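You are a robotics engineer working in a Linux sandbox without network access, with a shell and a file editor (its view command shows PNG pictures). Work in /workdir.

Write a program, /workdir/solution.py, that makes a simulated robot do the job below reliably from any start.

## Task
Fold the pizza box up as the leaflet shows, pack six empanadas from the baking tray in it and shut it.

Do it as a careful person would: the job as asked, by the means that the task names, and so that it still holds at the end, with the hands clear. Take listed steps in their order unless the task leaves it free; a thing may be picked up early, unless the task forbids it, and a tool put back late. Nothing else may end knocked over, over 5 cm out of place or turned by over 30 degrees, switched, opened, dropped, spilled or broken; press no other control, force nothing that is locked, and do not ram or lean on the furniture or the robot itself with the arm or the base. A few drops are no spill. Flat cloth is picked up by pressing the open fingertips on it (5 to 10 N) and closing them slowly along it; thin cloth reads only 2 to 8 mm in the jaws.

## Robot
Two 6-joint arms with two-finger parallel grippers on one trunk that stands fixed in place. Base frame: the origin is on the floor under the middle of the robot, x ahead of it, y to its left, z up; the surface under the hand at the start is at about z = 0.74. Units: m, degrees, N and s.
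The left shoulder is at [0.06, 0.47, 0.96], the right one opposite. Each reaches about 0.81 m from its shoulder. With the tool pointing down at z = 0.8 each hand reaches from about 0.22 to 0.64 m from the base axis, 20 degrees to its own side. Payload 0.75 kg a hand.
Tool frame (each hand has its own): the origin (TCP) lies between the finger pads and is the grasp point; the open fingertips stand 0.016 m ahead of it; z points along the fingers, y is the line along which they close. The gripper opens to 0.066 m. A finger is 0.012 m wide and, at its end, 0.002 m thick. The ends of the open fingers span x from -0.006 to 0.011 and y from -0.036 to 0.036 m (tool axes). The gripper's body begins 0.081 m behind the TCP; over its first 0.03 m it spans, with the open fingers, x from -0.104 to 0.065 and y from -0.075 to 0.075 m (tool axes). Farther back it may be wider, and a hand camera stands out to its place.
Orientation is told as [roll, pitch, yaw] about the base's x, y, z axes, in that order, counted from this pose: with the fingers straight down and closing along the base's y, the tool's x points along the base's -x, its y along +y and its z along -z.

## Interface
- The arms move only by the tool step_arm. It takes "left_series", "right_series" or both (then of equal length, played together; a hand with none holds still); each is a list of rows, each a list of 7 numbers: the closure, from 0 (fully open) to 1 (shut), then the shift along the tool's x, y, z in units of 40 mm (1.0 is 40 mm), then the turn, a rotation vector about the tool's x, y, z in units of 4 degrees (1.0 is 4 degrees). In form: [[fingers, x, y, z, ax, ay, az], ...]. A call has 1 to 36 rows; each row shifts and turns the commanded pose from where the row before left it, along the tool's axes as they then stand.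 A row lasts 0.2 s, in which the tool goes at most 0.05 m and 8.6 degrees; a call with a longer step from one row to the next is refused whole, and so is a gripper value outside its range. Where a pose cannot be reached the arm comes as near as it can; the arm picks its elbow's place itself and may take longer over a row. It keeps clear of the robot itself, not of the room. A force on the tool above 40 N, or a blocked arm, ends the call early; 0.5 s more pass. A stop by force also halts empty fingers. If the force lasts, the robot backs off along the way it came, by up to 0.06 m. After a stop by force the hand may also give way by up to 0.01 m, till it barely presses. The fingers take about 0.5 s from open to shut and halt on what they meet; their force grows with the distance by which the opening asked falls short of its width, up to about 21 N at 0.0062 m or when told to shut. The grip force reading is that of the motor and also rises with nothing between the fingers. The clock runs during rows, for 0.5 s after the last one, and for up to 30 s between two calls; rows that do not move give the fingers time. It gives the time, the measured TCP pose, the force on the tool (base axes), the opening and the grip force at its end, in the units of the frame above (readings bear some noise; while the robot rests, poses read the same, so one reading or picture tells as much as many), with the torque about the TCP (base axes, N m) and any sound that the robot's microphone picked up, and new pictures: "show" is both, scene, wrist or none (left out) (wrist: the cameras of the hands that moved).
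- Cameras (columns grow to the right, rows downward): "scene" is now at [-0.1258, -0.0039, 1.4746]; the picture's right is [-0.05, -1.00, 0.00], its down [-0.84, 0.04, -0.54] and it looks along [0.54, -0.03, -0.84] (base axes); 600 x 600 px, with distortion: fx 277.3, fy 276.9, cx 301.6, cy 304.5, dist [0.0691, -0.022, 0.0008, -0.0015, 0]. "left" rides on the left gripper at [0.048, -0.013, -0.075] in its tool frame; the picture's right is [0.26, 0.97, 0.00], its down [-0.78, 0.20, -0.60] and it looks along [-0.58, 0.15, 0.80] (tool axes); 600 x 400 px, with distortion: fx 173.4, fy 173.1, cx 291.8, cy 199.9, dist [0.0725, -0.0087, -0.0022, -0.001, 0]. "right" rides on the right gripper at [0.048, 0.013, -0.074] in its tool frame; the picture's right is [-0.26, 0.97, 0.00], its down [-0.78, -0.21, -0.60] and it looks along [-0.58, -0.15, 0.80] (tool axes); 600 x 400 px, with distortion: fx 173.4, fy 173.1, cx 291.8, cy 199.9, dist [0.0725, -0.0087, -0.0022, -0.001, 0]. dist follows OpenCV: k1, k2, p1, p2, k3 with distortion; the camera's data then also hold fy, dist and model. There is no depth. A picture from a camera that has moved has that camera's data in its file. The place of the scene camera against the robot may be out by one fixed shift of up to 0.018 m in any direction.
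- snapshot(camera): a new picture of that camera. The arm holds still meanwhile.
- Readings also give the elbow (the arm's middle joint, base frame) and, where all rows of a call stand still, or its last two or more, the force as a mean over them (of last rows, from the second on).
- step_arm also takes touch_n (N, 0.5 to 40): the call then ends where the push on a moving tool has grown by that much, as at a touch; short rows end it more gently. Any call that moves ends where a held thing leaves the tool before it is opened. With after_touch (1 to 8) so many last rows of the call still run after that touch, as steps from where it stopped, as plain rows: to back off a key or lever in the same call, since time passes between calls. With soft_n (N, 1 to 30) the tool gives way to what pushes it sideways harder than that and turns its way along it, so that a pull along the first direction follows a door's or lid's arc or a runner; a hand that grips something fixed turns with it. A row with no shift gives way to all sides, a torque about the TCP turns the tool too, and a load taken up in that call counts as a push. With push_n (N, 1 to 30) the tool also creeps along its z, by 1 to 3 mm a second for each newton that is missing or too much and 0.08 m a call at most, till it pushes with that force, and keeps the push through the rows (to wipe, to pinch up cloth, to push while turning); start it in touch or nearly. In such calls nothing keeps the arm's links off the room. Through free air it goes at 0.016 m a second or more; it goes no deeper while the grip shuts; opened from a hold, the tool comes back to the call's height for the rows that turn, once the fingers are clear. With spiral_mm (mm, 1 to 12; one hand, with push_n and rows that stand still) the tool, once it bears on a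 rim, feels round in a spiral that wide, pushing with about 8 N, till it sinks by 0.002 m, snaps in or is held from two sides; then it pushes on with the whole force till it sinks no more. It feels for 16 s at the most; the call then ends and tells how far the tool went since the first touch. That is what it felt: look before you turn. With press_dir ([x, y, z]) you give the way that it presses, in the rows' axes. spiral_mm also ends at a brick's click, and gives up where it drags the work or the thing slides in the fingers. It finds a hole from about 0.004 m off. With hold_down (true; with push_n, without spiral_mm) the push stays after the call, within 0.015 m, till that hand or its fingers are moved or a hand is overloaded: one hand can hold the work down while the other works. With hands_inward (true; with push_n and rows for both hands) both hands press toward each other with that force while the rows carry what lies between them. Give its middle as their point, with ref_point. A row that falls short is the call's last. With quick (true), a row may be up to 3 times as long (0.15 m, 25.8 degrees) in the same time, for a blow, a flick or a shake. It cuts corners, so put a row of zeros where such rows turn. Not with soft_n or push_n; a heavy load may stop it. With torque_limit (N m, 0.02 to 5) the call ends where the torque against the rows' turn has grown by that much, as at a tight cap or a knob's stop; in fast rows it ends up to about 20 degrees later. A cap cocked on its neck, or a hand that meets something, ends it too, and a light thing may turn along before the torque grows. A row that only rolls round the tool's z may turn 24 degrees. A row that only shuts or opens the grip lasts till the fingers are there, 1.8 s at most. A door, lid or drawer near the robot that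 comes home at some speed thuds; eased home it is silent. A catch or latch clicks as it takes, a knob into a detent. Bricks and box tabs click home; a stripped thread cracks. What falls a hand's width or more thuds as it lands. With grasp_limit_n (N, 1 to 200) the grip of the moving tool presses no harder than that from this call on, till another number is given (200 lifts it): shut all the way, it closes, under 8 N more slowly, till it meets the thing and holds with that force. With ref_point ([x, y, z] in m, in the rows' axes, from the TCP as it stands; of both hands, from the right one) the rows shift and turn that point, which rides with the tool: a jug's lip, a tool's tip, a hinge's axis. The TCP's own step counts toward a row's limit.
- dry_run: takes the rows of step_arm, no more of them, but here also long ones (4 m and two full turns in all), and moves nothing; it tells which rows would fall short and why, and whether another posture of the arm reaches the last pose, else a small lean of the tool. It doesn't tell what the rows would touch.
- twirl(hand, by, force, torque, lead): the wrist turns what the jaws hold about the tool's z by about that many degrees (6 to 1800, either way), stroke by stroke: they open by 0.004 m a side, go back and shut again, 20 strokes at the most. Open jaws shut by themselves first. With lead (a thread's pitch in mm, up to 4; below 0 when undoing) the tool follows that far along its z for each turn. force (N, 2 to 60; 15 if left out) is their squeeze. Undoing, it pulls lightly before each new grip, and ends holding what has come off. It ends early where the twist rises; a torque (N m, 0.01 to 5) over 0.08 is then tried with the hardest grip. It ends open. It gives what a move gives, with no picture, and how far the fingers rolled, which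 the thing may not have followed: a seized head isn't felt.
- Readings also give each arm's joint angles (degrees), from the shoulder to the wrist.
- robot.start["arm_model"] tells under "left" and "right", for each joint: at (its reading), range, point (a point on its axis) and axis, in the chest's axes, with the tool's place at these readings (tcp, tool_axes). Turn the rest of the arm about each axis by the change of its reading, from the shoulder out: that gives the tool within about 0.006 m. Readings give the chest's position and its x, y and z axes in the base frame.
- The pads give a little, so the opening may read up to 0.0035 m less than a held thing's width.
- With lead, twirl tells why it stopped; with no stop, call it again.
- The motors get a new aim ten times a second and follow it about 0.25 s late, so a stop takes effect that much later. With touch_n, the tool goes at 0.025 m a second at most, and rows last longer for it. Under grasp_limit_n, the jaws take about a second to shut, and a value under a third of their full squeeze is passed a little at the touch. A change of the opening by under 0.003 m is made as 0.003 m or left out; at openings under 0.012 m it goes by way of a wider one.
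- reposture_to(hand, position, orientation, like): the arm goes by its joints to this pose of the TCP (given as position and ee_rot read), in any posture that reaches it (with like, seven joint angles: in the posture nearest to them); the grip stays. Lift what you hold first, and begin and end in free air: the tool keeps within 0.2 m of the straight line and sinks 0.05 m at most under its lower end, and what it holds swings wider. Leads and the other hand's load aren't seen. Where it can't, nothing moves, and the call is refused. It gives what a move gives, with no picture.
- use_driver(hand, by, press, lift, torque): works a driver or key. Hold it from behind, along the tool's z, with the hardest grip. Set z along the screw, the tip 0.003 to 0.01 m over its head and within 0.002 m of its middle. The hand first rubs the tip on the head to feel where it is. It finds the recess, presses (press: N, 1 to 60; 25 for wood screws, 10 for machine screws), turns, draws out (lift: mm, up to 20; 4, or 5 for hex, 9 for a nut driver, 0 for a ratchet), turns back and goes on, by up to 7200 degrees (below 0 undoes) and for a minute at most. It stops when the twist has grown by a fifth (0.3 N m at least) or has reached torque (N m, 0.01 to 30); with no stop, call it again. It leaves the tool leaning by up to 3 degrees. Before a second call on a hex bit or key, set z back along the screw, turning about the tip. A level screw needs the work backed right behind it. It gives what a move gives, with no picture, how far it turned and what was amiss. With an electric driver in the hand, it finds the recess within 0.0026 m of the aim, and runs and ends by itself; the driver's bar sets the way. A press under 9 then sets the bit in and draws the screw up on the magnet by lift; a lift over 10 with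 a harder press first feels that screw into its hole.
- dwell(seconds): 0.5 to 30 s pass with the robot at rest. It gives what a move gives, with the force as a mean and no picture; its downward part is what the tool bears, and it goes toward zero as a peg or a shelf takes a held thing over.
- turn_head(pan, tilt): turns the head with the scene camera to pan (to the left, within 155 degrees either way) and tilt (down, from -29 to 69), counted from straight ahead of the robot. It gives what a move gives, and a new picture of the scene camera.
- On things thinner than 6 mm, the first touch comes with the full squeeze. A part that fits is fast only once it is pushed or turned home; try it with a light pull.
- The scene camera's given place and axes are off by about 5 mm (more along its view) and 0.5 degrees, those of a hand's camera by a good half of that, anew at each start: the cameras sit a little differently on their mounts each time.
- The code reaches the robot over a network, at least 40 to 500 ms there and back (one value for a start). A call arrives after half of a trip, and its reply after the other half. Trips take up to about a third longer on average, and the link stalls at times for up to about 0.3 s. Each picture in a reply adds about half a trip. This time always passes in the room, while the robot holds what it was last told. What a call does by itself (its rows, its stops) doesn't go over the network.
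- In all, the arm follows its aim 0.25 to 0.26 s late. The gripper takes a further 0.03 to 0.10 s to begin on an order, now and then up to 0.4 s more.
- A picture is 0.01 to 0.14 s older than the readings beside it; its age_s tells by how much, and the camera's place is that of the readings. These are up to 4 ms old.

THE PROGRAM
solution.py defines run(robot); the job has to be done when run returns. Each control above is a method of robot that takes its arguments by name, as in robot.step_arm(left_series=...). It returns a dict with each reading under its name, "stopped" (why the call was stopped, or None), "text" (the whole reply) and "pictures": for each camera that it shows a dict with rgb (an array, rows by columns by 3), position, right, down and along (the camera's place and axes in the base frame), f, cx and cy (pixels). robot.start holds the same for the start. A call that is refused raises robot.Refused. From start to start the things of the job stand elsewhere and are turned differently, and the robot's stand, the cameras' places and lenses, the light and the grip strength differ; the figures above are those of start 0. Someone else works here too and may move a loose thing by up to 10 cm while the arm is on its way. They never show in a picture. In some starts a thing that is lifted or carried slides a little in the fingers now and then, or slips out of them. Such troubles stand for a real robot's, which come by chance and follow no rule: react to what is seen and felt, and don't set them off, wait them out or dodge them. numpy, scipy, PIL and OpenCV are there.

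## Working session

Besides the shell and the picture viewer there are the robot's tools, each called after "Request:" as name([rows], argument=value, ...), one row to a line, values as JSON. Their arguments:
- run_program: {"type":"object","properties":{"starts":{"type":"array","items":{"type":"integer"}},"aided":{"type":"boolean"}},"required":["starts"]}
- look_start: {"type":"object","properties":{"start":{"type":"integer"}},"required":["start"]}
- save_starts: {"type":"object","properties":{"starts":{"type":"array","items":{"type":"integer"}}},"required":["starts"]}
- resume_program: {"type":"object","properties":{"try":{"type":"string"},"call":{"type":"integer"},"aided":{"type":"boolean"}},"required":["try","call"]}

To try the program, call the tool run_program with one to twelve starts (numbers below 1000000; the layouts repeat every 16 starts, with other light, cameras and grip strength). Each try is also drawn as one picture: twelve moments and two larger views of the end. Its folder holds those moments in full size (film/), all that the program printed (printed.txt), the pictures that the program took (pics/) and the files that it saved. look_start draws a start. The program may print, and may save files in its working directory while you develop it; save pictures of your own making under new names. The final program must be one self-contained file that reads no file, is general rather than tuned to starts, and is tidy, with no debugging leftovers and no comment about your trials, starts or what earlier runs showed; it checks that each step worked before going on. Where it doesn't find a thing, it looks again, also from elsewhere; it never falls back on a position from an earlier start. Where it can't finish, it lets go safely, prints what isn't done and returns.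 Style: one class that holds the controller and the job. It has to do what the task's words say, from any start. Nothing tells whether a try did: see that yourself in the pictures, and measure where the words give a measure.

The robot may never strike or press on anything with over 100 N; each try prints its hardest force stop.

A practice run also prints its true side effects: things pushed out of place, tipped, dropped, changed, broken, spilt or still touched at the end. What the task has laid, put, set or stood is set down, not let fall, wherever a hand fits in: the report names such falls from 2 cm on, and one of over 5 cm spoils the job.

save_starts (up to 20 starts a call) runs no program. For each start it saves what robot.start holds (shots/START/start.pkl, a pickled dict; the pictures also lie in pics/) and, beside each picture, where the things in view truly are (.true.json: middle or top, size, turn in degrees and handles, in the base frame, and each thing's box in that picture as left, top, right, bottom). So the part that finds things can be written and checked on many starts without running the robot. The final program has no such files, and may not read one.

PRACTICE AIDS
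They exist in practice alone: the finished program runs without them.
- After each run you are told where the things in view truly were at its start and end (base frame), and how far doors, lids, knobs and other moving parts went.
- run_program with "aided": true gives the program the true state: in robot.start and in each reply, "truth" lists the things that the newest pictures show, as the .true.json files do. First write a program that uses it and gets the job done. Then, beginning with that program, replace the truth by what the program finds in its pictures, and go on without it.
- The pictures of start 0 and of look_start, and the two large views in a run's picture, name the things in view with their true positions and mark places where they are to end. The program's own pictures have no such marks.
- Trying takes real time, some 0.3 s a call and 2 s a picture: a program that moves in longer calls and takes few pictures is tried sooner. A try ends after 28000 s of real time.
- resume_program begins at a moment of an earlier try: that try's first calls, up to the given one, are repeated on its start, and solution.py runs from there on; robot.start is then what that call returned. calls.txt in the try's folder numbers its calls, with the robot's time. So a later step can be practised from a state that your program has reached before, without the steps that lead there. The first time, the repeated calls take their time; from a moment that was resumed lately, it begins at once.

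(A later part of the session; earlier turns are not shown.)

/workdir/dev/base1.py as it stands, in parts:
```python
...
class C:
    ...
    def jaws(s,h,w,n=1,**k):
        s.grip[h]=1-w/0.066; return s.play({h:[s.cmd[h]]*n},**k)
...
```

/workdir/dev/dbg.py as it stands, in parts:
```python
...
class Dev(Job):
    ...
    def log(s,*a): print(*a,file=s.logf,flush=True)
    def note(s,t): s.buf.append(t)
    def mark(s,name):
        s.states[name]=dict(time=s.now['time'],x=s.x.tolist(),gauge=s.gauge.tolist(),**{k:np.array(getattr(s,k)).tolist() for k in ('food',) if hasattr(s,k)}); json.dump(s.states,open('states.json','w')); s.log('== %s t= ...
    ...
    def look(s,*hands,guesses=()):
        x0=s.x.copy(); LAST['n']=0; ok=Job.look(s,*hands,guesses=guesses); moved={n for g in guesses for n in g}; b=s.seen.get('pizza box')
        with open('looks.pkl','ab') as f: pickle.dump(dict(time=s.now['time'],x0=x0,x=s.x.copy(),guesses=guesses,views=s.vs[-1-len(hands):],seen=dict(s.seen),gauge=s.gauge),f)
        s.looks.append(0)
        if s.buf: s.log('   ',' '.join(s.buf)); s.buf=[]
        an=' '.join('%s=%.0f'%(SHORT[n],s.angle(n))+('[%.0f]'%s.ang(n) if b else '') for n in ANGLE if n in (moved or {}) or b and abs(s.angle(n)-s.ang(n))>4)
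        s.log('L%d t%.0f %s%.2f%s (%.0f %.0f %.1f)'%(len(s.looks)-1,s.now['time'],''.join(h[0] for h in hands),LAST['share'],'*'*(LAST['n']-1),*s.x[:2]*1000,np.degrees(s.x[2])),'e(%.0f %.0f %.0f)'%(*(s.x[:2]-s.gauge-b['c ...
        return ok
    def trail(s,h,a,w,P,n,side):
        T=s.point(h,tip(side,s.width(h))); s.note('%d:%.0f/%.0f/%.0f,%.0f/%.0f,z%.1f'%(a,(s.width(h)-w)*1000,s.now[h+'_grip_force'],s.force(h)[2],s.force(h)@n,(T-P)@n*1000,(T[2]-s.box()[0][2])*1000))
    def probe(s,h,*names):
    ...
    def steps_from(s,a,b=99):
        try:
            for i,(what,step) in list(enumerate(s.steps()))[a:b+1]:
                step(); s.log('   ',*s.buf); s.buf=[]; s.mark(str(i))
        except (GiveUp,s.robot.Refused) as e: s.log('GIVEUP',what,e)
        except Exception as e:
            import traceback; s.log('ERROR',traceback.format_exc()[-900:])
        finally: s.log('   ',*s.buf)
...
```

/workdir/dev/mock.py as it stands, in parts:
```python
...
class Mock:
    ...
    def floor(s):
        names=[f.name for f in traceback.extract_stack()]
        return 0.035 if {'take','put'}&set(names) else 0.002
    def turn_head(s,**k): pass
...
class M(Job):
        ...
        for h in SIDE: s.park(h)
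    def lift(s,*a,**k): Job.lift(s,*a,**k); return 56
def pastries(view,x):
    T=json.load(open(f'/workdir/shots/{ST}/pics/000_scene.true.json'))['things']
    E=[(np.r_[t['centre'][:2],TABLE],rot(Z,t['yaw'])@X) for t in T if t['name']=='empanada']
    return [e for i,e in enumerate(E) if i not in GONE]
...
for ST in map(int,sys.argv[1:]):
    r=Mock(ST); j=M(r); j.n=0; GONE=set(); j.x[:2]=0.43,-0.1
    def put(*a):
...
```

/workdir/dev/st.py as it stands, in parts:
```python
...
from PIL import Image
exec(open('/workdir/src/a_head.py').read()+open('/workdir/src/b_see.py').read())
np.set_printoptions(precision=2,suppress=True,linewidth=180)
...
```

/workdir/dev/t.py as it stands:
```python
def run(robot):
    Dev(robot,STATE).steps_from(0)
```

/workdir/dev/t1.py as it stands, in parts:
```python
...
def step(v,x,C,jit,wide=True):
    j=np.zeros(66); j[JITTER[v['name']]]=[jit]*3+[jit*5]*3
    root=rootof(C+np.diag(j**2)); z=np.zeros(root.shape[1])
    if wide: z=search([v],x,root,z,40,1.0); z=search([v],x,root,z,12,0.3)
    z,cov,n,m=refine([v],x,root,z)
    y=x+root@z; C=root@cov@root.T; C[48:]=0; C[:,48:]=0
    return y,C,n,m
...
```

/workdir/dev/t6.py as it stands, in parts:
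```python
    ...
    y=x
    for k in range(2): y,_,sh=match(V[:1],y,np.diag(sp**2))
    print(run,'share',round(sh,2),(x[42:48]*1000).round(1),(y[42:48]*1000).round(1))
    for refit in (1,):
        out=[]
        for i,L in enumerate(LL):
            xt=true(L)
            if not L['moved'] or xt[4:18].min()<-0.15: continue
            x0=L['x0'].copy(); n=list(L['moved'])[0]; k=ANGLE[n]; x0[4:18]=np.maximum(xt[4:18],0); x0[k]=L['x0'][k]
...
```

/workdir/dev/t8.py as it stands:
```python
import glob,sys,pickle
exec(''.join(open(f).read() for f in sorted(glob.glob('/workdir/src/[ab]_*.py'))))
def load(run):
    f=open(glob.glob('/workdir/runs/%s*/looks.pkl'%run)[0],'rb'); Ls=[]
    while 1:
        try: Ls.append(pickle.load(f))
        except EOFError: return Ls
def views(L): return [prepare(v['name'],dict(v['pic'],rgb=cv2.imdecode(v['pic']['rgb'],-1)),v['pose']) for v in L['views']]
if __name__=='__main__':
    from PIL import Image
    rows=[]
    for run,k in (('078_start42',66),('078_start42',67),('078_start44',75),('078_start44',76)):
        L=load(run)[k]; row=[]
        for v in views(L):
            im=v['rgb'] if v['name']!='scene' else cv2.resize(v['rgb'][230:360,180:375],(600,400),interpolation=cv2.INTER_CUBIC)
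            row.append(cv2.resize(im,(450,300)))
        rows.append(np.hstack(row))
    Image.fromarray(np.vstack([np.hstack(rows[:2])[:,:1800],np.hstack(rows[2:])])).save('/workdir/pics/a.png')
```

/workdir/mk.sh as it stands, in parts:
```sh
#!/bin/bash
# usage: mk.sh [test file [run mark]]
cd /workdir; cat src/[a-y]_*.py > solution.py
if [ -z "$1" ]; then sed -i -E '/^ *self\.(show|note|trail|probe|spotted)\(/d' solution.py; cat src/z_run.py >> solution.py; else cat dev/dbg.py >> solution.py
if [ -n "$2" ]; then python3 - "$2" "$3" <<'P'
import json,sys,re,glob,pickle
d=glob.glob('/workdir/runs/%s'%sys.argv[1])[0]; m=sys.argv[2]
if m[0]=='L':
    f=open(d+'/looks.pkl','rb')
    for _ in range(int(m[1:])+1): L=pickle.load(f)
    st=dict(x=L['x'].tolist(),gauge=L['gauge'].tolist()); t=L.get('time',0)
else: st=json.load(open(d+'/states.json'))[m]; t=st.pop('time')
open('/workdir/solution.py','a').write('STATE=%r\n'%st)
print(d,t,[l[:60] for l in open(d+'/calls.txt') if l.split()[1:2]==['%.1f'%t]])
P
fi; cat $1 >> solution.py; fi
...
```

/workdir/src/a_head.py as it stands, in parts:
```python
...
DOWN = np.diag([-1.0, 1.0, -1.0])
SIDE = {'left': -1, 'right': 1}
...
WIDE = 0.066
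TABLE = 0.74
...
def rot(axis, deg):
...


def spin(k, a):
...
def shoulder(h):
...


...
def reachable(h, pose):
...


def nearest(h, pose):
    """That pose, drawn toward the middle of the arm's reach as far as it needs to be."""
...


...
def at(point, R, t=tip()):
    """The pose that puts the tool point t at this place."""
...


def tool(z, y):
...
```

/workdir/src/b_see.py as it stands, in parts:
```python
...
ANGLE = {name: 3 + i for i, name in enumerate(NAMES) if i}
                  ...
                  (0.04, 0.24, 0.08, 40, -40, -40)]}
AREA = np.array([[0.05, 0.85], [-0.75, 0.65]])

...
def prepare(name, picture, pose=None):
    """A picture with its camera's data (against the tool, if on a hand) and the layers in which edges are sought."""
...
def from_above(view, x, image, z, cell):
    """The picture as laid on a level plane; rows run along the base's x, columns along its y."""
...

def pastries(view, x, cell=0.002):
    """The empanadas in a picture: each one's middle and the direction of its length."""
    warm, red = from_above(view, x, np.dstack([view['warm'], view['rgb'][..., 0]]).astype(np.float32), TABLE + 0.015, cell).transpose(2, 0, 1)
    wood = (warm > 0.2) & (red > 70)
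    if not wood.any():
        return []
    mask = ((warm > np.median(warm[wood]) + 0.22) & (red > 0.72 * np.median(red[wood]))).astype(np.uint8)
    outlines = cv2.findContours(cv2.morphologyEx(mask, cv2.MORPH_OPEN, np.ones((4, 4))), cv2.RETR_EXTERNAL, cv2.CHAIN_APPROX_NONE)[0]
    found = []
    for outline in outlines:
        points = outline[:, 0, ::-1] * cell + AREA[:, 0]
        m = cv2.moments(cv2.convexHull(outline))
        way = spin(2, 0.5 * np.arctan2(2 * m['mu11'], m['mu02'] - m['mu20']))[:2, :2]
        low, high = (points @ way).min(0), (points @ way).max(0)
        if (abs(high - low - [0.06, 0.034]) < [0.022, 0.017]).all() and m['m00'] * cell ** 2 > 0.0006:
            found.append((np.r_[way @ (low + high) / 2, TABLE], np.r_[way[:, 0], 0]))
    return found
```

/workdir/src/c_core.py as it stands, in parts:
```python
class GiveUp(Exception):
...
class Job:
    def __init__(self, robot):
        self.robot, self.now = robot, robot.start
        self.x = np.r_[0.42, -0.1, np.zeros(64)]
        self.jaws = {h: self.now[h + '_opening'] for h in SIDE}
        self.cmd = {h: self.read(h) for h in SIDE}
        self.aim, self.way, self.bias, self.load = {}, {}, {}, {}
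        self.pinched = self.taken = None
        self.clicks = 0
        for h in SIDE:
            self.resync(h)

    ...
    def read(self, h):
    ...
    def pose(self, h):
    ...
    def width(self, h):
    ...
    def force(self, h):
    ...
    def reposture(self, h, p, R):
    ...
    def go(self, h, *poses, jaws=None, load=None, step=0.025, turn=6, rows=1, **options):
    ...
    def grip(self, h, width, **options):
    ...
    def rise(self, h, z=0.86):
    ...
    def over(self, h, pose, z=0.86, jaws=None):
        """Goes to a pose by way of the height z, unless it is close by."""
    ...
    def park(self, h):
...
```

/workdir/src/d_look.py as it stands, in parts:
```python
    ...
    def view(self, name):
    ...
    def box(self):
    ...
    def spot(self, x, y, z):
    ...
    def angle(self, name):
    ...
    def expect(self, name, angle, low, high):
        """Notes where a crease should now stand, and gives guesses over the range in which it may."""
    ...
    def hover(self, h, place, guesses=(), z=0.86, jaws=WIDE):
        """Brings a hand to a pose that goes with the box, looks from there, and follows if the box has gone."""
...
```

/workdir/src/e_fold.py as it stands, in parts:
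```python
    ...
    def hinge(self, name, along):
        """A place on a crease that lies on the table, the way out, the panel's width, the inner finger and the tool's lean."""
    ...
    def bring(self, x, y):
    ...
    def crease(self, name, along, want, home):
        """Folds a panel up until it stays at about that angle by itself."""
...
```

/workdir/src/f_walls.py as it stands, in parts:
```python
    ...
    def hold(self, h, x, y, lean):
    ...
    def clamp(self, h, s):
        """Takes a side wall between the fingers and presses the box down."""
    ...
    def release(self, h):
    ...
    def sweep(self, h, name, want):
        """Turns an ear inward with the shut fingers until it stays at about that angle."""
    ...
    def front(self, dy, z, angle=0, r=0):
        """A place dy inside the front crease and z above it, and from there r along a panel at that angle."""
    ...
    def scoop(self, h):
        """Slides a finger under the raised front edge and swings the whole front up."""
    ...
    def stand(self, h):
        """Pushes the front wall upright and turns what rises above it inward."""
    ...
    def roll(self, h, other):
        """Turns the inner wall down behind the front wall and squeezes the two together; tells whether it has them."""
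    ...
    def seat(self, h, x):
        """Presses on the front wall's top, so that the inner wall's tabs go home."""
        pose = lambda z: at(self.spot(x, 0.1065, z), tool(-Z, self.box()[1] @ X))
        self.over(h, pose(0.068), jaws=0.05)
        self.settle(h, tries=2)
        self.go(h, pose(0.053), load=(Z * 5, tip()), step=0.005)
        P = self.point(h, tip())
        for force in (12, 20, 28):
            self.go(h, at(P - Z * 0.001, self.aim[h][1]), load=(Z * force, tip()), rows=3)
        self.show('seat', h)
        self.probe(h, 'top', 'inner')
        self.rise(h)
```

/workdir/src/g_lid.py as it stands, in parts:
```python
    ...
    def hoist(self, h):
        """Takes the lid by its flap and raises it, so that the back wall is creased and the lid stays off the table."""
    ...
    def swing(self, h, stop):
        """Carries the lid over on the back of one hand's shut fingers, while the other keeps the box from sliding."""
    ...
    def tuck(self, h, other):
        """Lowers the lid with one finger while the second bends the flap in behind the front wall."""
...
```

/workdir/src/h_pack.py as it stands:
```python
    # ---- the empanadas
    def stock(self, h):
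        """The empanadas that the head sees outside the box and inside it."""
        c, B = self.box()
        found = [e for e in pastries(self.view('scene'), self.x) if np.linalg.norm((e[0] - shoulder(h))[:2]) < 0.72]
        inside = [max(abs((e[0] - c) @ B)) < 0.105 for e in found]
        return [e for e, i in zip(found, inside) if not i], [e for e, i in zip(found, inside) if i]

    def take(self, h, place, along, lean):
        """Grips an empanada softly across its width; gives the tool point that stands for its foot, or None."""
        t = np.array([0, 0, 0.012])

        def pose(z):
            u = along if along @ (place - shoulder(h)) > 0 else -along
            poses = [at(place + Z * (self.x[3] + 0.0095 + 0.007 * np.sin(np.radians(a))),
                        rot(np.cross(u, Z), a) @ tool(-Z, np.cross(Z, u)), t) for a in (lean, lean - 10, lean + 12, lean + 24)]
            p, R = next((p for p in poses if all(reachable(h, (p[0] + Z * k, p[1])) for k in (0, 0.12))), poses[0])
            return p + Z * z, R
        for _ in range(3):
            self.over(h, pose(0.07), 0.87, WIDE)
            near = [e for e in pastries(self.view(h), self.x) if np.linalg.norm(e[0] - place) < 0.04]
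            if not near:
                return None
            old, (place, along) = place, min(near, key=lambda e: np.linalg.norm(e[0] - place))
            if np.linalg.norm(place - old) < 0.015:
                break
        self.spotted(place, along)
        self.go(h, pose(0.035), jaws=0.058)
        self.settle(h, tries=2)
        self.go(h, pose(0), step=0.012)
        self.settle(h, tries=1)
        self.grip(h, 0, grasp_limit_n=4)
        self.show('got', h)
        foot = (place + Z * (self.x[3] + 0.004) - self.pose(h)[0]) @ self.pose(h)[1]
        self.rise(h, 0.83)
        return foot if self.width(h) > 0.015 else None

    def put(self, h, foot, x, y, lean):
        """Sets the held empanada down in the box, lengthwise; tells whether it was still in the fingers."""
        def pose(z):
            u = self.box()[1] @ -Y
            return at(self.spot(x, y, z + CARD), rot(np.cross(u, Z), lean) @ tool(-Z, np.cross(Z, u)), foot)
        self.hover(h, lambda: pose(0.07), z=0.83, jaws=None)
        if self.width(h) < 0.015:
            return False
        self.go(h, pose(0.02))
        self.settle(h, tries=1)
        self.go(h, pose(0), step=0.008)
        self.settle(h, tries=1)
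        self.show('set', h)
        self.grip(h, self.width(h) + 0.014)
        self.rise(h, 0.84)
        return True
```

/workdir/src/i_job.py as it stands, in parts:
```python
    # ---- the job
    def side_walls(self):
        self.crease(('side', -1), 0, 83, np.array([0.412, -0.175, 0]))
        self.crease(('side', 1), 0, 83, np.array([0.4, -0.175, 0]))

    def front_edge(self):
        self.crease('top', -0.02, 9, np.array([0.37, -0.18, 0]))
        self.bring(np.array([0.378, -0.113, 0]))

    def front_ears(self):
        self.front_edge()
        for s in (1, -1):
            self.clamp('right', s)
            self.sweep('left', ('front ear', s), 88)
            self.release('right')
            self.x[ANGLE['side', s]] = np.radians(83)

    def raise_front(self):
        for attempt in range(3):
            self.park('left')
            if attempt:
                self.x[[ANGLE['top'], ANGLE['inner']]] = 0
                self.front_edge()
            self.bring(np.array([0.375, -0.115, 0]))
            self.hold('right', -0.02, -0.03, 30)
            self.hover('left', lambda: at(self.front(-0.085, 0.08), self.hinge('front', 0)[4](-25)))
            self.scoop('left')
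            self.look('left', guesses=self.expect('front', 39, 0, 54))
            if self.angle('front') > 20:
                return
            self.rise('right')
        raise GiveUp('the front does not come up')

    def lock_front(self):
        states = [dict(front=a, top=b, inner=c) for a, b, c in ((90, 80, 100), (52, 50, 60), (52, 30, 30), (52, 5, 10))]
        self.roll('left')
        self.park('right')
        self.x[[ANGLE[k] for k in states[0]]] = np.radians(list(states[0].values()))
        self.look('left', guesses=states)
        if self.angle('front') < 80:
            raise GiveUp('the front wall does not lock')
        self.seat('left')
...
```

```bash
cd /workdir; python3 - <<'E'
def between(f,a,b,new):
    s=open('src/'+f).read(); i=s.index(a); j=s.index(b,i) if b else len(s); open('src/'+f,'w').write(s[:i]+new+s[j:])
between('b_see.py',"def pastries(",None,'''def crust(view, x):
    """The map of the table, in cells of CELL, of what has the colour of baked dough."""
    layers = np.dstack([view['warm'], view['rgb'][..., 0]]).astype(np.float32)
    warm, red = from_above(view, x, layers, TABLE + 0.015, CELL).transpose(2, 0, 1)
    wood = (warm > 0.2) & (red > 70)
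    if wood.any():
        wood = (warm > np.median(warm[wood]) + 0.22) & (red > 0.72 * np.median(red[wood]))
    return cv2.morphologyEx(wood.astype(np.uint8), cv2.MORPH_OPEN, np.ones((4, 4)))


def pastries(mask):
    """The single empanadas on that map: each one's middle and the direction of its length."""
    found = []
    for outline in cv2.findContours(mask, cv2.RETR_EXTERNAL, cv2.CHAIN_APPROX_NONE)[0]:
        points = outline[:, 0, ::-1] * CELL + AREA[:, 0]
        m = cv2.moments(cv2.convexHull(outline))
        way = spin(2, 0.5 * np.arctan2(2 * m['mu11'], m['mu02'] - m['mu20']))[:2, :2]
        low, high = (points @ way).min(0), (points @ way).max(0)
        if (abs(high - low - [0.06, 0.034]) < [0.022, 0.017]).all() and m['m00'] * CELL ** 2 > 0.0006:
            found.append((np.r_[way @ (low + high) / 2, TABLE], np.r_[way[:, 0], 0]))
    return found
''')
s=open('src/b_see.py').read().replace("AREA = np.array([[0.05, 0.85], [-0.75, 0.65]])","AREA, CELL = np.array([[0.05, 0.85], [-0.75, 0.65]]), 0.002"); open('src/b_see.py','w').write(s)
E
cat > dev/t9.py <<'E'
from t8 import *
import json
from PIL import Image
ims=[]
for run in ('078_start42','078_start44','078_start34'):
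    Ls=load(run); x=Ls[-2]['x']; c=np.r_[x[:2],0]; B=spin(2,x[2])
    fs=sorted(glob.glob('/workdir/runs/%s/pics/*_scene.png'%run),key=lambda f:int(f.split('/')[-1].split('_')[0]))[-14:-1]
    row=[]
    for f in fs[::2]:
        j=json.load(open(f[:-3]+'json')); j=j.get('camera',j) if isinstance(j.get('camera'),dict) else j
        v=prepare('scene',dict(Ls[-1]['views'][0]['pic'],rgb=np.array(Image.open(f).convert('RGB'))))
        m=crust(v,x); P=(np.c_[np.argwhere(m)*CELL+AREA[:,0]]-x[:2])@B[:2,:2]
        cov=lambda a,b,w,l:((abs(P-[a,b])<[w,l]).all(1)).sum()*CELL**2
        print(run[-2:],len(pastries(m)),'%.1f'%(cov(0,0,0.1,0.1)/1e-3),[round(cov(a,b,0.016,0.028)/1e-3,1) for b in(-0.045,0.035) for a in(0.052,0,-0.052)])
        top=from_above(v,x,v['rgb'],TABLE+0.015,CELL); top[m>0]=top[m>0]//2+np.array([0,0,120],np.uint8)
        i,k=((x[:2]-AREA[:,0])/CELL).astype(int); row.append(top[i-70:i+70,k-70:k+70][::-1,::-1])
    ims.append(np.hstack(row))
Image.fromarray(np.vstack(ims)).save('/workdir/pics/a.png')
E
cd dev; python3 t9.py
```

```text
42 6 0.0 [np.float64(0.0), np.float64(0.0), np.float64(0.0), np.float64(0.0), np.float64(0.0), np.float64(0.0)]
42 6 1.9 [np.float64(1.5), np.float64(0.0), np.float64(0.0), np.float64(0.0), np.float64(0.0), np.float64(0.0)]
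42 4 4.1 [np.float64(1.5), np.float64(1.3), np.float64(0.0), np.float64(0.0), np.float64(0.0), np.float64(0.0)]
42 3 6.3 [np.float64(1.5), np.float64(1.4), np.float64(1.4), np.float64(0.0), np.float64(0.0), np.float64(0.0)]
42 3 8.2 [np.float64(1.5), np.float64(1.4), np.float64(1.4), np.float64(1.6), np.float64(0.0), np.float64(0.0)]
42 1 10.4 [np.float64(1.4), np.float64(1.4), np.float64(1.4), np.float64(1.6), np.float64(1.2), np.float64(0.0)]
42 1 12.4 [np.float64(1.5), np.float64(1.5), np.float64(1.4), np.float64(1.6), np.float64(1.4), np.float64(1.4)]
44 6 0.0 [np.float64(0.0), np.float64(0.0), np.float64(0.0), np.float64(0.0), np.float64(0.0), np.float64(0.0)]
44 6 2.1 [np.float64(1.6), np.float64(0.0), np.float64(0.0), np.float64(0.0), np.float64(0.0), np.float64(0.0)]
44 4 4.3 [np.float64(1.6), np.float64(1.4), np.float64(0.0), np.float64(0.0), np.float64(0.0), np.float64(0.0)]
44 4 6.4 [np.float64(1.6), np.float64(1.3), np.float64(1.6), np.float64(0.0), np.float64(0.0), np.float64(0.0)]
44 4 8.4 [np.float64(1.7), np.float64(1.2), np.float64(1.5), np.float64(1.6), np.float64(0.0), np.float64(0.0)]
44 2 10.6 [np.float64(1.7), np.float64(1.2), np.float64(1.5), np.float64(1.7), np.float64(1.3), np.float64(0.0)]
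44 3 12.5 [np.float64(1.6), np.float64(1.2), np.float64(1.5), np.float64(1.7), np.float64(1.3), np.float64(1.5)]
34 6 0.0 [np.float64(0.0), np.float64(0.0), np.float64(0.0), np.float64(0.0), np.float64(0.0), np.float64(0.0)]
34 6 0.7 [np.float64(0.0), np.float64(0.0), np.float64(0.0), np.float64(0.0), np.float64(0.0), np.float64(0.0)]
34 6 2.6 [np.float64(0.8), np.float64(0.0), np.float64(0.0), np.float64(0.2), np.float64(0.0), np.float64(0.0)]
34 4 5.3 [np.float64(0.7), np.float64(0.4), np.float64(0.0), np.float64(0.2), np.float64(0.3), np.float64(0.0)]
34 4 7.8 [np.float64(0.9), np.float64(0.8), np.float64(0.0), np.float64(0.0), np.float64(0.1), np.float64(0.0)]
34 4 10.1 [np.float64(1.3), np.float64(0.9), np.float64(0.7), np.float64(1.3), np.float64(1.7), np.float64(0.0)]
34 4 12.2 [np.float64(1.5), np.float64(1.3), np.float64(1.1), np.float64(1.6), np.float64(1.6), np.float64(1.4)]
```

View /workdir/pics/a.png

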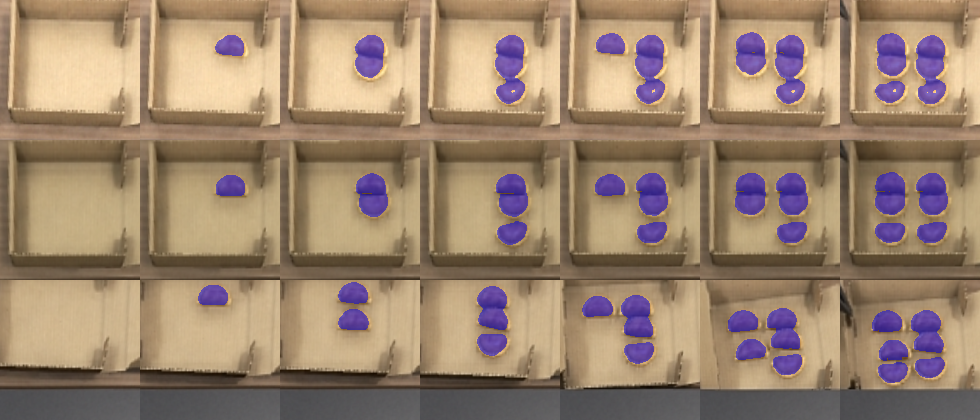

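```bash
cd /workdir; python3 - <<'E'
def sub(f,a,b,n=1):
    s=open('src/'+f).read(); assert a in s,(f,a); open('src/'+f,'w').write(s.replace(a,b) if n==0 else s.replace(a,b,n))
def between(f,a,b,new):
    s=open('src/'+f).read(); i=s.index(a); j=s.index(b,i) if b else len(s); open('src/'+f,'w').write(s[:i]+new+s[j:])
between('h_pack.py',"    def stock(","    def take(",'''    def stock(self, h):
        """The empanadas that the head sees outside the box, and how many of them cover a part of its floor."""
        self.look()
        (c, B), mask = self.box(), crust(self.view('scene'), self.x)
        outside = [e for e in pastries(mask)
                   if np.linalg.norm((e[0] - shoulder(h))[:2]) < 0.72 and max(abs((e[0] - c) @ B)) > 0.105]
        dough = (np.argwhere(mask) * CELL + AREA[:, 0] - c[:2]) @ B[:2, :2]
        return outside, lambda middle, half: (abs(dough - middle) < half).all(1).sum() * CELL ** 2 / 0.00207

''')
sub('h_pack.py',"pastries(self.view(h), self.x)","pastries(crust(self.view(h), self.x))")
sub('h_pack.py',"        self.rise(h, 0.83)\n        return foot if self.width(h) > 0.015 else None","        self.taken = h, pose(0)\n        self.rise(h, 0.83)\n        return foot if self.width(h) > 0.015 else None")
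sub('h_pack.py',"        self.grip(h, self.width(h) + 0.014)\n","        self.grip(h, min(WIDE, self.width(h) + 0.013))\n        self.taken = None\n")
between('i_job.py',"    def side_walls(",None,'''    def side_walls(self):
        self.crease(('side', -1), 0, 86, (0.412, -0.175))
        self.crease(('side', 1), 0, 86, (0.4, -0.175))

    def front_edge(self):
        self.crease('top', -0.02, 9, (0.37, -0.18))
        self.bring(0.378, -0.113)

    def front_ears(self):
        self.front_edge()
        for s in (1, -1):
            stood = self.x[ANGLE['side', s]]
            self.clamp('right', s)
            self.sweep('left', ('front ear', s), 88)
            self.release('right')
            self.x[ANGLE['side', s]] = stood

    def steady_front(self, guesses=()):
        self.park('left')
        self.bring(0.375, -0.115)
        self.hold('right', -0.02, -0.03, 30)
        self.hover('left', lambda: at(self.front(-0.085, 0.095), self.hinge('front', 0)[4](-25)), guesses)

    def raise_front(self):
        for attempt in range(4):
            if attempt:
                self.park('left')
                self.x[[ANGLE['top'], ANGLE['inner']]] = 0
                self.front_edge()
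            self.steady_front()
            self.scoop('left')
            self.look('left', guesses=self.expect('front', 39, 0, 54))
            if self.angle('front') > 20:
                return
        raise GiveUp('the front does not come up')

    def lock_front(self):
        names, clicks = ('front', 'top', 'inner'), self.clicks
        states = [dict(zip(names, s)) for s in [(90, 80, 100), (54, 55, 60), (54, 55, 44), (54, 55, 28), (54, 35, 10),
                                                (54, 20, 35), (54, 10, 5), (42, 55, 44), (42, 35, 10)]]
        for attempt in range(4):
            if attempt:
                self.steady_front(states)
            self.stand('left')
            doubled = self.roll('left', 'right')
            self.park('right')
            self.x[[ANGLE[k] for k in names]] = np.radians(list(states[0 if doubled else 2].values()))
            self.look('left', guesses=states if doubled else states[1:])
            for x in (0, 0.055, -0.055):
                if self.angle('front') > 80 and self.clicks < clicks + 2:
                    self.seat('left', x)
                    self.look('left', guesses=states)
            if self.angle('front') > 80:
                for name in names + (('side', 1), ('side', -1), ('front ear', 1), ('front ear', -1)):
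                    self.x[ANGLE[name]] = np.radians(90)
                return
        raise GiveUp('the front wall does not lock')

    def back_ears(self):
        self.hold('left', 0, 0.05, 30)
        for s in (1, -1):
            self.sweep('right', ('back ear', s), 90)
        self.park('left')

    def lid_flaps(self):
        self.crease(('wing', -1), -0.27, 88, (0.395, -0.05))
        self.crease(('wing', 1), -0.25, 88, (0.385, -0.04))
        self.crease('flap', 0, 58, (0.365, -0.04))

    def back_wall(self):
        if self.angle('back') < 12:
            self.bring(0.355, -0.015)
        for _ in range(3):
            self.rise('right', 0.88)
            self.go('right', nearest('right', (self.aim['right'][0] - Y * 0.1, self.aim['right'][1])))
            self.hold('left', 0, 0.04, 25)
            self.hoist('right')
            self.rise('left')
            self.look('right', guesses=self.expect('back', 20, 0, 36))
            if self.angle('back') > 12:
                self.park('right')
                return
        raise GiveUp('the lid does not come up')

    def pack(self):
        h, missed = 'left', []
        for attempt in range(20):
            self.park(h)
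            outside, cover = self.stock(h)
            inside = cover((0, 0), 0.1)
            self.note('stock %d/%.1f' % (len(outside), inside))
            if inside > (4.5 if not self.slots else 5.3 if not outside else 5.9):
                return
            if not outside or not self.slots:
                self.robot.turn_head(pan=(20, -15, 0)[attempt % 3], tilt=55)
                continue
            slot = min(self.slots, key=lambda s: max(cover(s[:2], (0.016, 0.028)), 0.15))
            place, along = min(outside, key=lambda e: np.linalg.norm(e[0] - shoulder(h))
                               + sum(np.linalg.norm(e[0] - p) < 0.02 for p in missed))
            foot = self.take(h, place, along, slot[2])
            if foot is None:
                missed.append(place)
            elif self.put(h, foot, *slot):
                self.slots.remove(slot)
        raise GiveUp('not all six are in the box')

    def shut(self):
        self.swing('right', 'left')
        self.tuck('left', 'right')
        self.park('left')
        self.park('right')
        self.x[[ANGLE[k] for k in ('back', 'lid', 'flap')]] = np.radians(90)
        self.look(guesses=self.expect('lid', 90, 50, 95))

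    def steps(self):
        return [('find the blank', self.survey), ('fold the side walls up', self.side_walls),
                ('fold the front ears in', self.front_ears), ('fold the front wall up', self.raise_front),
                ('lock the inner wall', self.lock_front), ('fold the back ears in', self.back_ears),
                ('fold the wings and the flap up', self.lid_flaps), ('fold the back wall up', self.back_wall),
                ('pack the empanadas', self.pack), ('shut the lid', self.shut)]

    def let_go(self):
        """Sets down what is held and takes both hands clear."""
        for h in SIDE:
            try:
                if self.taken and self.taken[0] == h and self.width(h) > 0.015 > self.jaws[h]:
                    self.over(h, self.taken[1], 0.87)
                self.go(h, self.aim[h], rows=2)
                self.grip(h, min(WIDE, self.width(h) + 0.014), grasp_limit_n=200)
                self.park(h)
            except (GiveUp, self.robot.Refused):
                self.reposture(h, np.array([0.33, -0.53 * SIDE[h], 1.0]), DOWN)
        self.taken = None
''')
sub('c_core.py',"        self.clicks = 0\n","        self.clicks = 0\n        self.slots = [(x, y, lean) for y, lean in ((-0.045, 20), (0.035, 8)) for x in (0.056, 0, -0.054)]\n")
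E
cat > src/z_run.py <<'E'

    def work(self):
        steps, setbacks = self.steps(), 0
        while steps:
            try:
                steps[0][1]()
                steps.pop(0)
            except (GiveUp, self.robot.Refused) as trouble:
                self.let_go()
                setbacks += 1
                if setbacks > 3:
                    print(f'Stopped: {trouble}. Not done: ' + ', '.join(what for what, _ in steps) + '.')
                    return
        print('The box is folded, packed and shut.')


def run(robot):
    Job(robot).work()
E
sed -i 's/^def pastries(view,x):/def crust(view,x): return np.zeros((400,700),np.uint8)\ndef pastries(mask):/' dev/mock.py
python3 - <<'E'
s=open('/workdir/dev/mock.py').read()
s=s.replace("        return 0.035 if","        return 0.008 if 'roll' in names else 0.035 if")
s=s.replace("    def lift(s","""    def stock(s,h):
        o,c=Job.stock(s,h); return o,lambda m,half: len(GONE) if half==0.1 else 0
    def lift(s""")
s=s.replace("j.x[:2]=0.43,-0.1","j.x[:3]=0.43,-0.1,0.1*(ST%2)")
open('/workdir/dev/mock.py','w').write(s)
s=open('/workdir/dev/dbg.py').read()
s=s.replace("""                step(); s.log('   ',*s.buf); s.buf=[]; s.mark(str(i))
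        except (GiveUp,s.robot.Refused) as e: s.log('GIVEUP',what,e)""","""                for k in range(2):
                    try: step(); break
                    except (GiveUp,s.robot.Refused) as e:
                        import traceback
                        s.log('GIVEUP',what,e,*[f.name for f in traceback.extract_tb(e.__traceback__)][1:]); s.let_go()
                else: return
                s.log('   ',*s.buf); s.buf=[]; s.mark(str(i))""")
s=s.replace("s.note('%d:%.0f/%.0f/%.0f,%.0f/%.0f,z%.1f'%(a,(s.width(h)-w)*1000,s.now[h+'_grip_force'],s.force(h)[2],s.force(h)@n,(T-P)@n*1000,(T[2]-s.box()[0][2])*1000))","s.note('%d:%.0f/%.0f/%.0f,%.0f'%(a,(s.width(h)-w)*1000,s.now[h+'_grip_force'],s.force(h)[2],np.linalg.norm(s.force(h))))")
open('/workdir/dev/dbg.py','w').write(s)
E
python3 dev/mock.py 0 7 3 12 2>&1 | tail -30
```

```text
0 GIVEUP lock the inner wall a place is out of reach ['lock_front:1238', 'seat:1036', 'over:571', 'go:536', 'lay:499']
0 calls 712 rows 2939 pics 137
   front_ears>sweep near 0.168
7 GIVEUP lock the inner wall a place is out of reach ['lock_front:1238', 'seat:1036', 'over:571', 'go:536', 'lay:499']
7 calls 739 rows 3049 pics 139
   front_ears>sweep near 0.168
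   pack>take2>take left reach [0.315 0.229 0.769] [-49.  19.  45.  53.  12. -80.]
   pack>take2>take>settle left reach [0.315 0.23  0.769] [-49.  19.  45.  53.  12. -80.]
   pack>take2>take>grip left reach [0.315 0.23  0.769] [-49.  19.  45.  53.  12. -80.]
3 GIVEUP lock the inner wall a place is out of reach ['lock_front:1238', 'seat:1036', 'over:571', 'go:536', 'lay:499']
3 calls 739 rows 3045 pics 139
   front_ears>sweep near 0.168
12 GIVEUP lock the inner wall a place is out of reach ['lock_front:1238', 'seat:1036', 'over:571', 'go:536', 'lay:499']
12 calls 711 rows 2915 pics 137
   front_ears>sweep near 0.168
```

```bash
cd /workdir; python3 - <<'E'
def sub(f,a,b,n=1):
    s=open('src/'+f).read(); assert a in s,(f,a); open('src/'+f,'w').write(s.replace(a,b) if n==0 else s.replace(a,b,n))
sub('f_walls.py',"        pose = lambda z: at(self.spot(x, 0.1065, z), tool(-Z, self.box()[1] @ X))\n","""        leans = [rot(X, SIDE[h] * a) @ tool(-Z, self.box()[1] @ X) for a in (0, 6, 12, 18)]
        R = next((R for R in leans if reachable(h, at(self.spot(x + 0.008, 0.1, 0.068), R))), leans[-1])
        pose = lambda z: at(self.spot(x, 0.1065, z), R)
""")
E
python3 dev/mock.py 0 7 3 12 2>&1 | tail -30; ./mk.sh dev/t.py
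```

```text
0 calls 729 rows 2988 pics 141
   front_ears>sweep near 0.168
7 calls 756 rows 3098 pics 143
   front_ears>sweep near 0.168
   pack>take2>take left reach [0.315 0.229 0.769] [-49.  19.  45.  53.  12. -80.]
   pack>take2>take>settle left reach [0.315 0.23  0.769] [-49.  19.  45.  53.  12. -80.]
   pack>take2>take>grip left reach [0.315 0.23  0.769] [-49.  19.  45.  53.  12. -80.]
3 calls 756 rows 3094 pics 143
   front_ears>sweep near 0.168
12 calls 728 rows 2964 pics 141
   front_ears>sweep near 0.168
```

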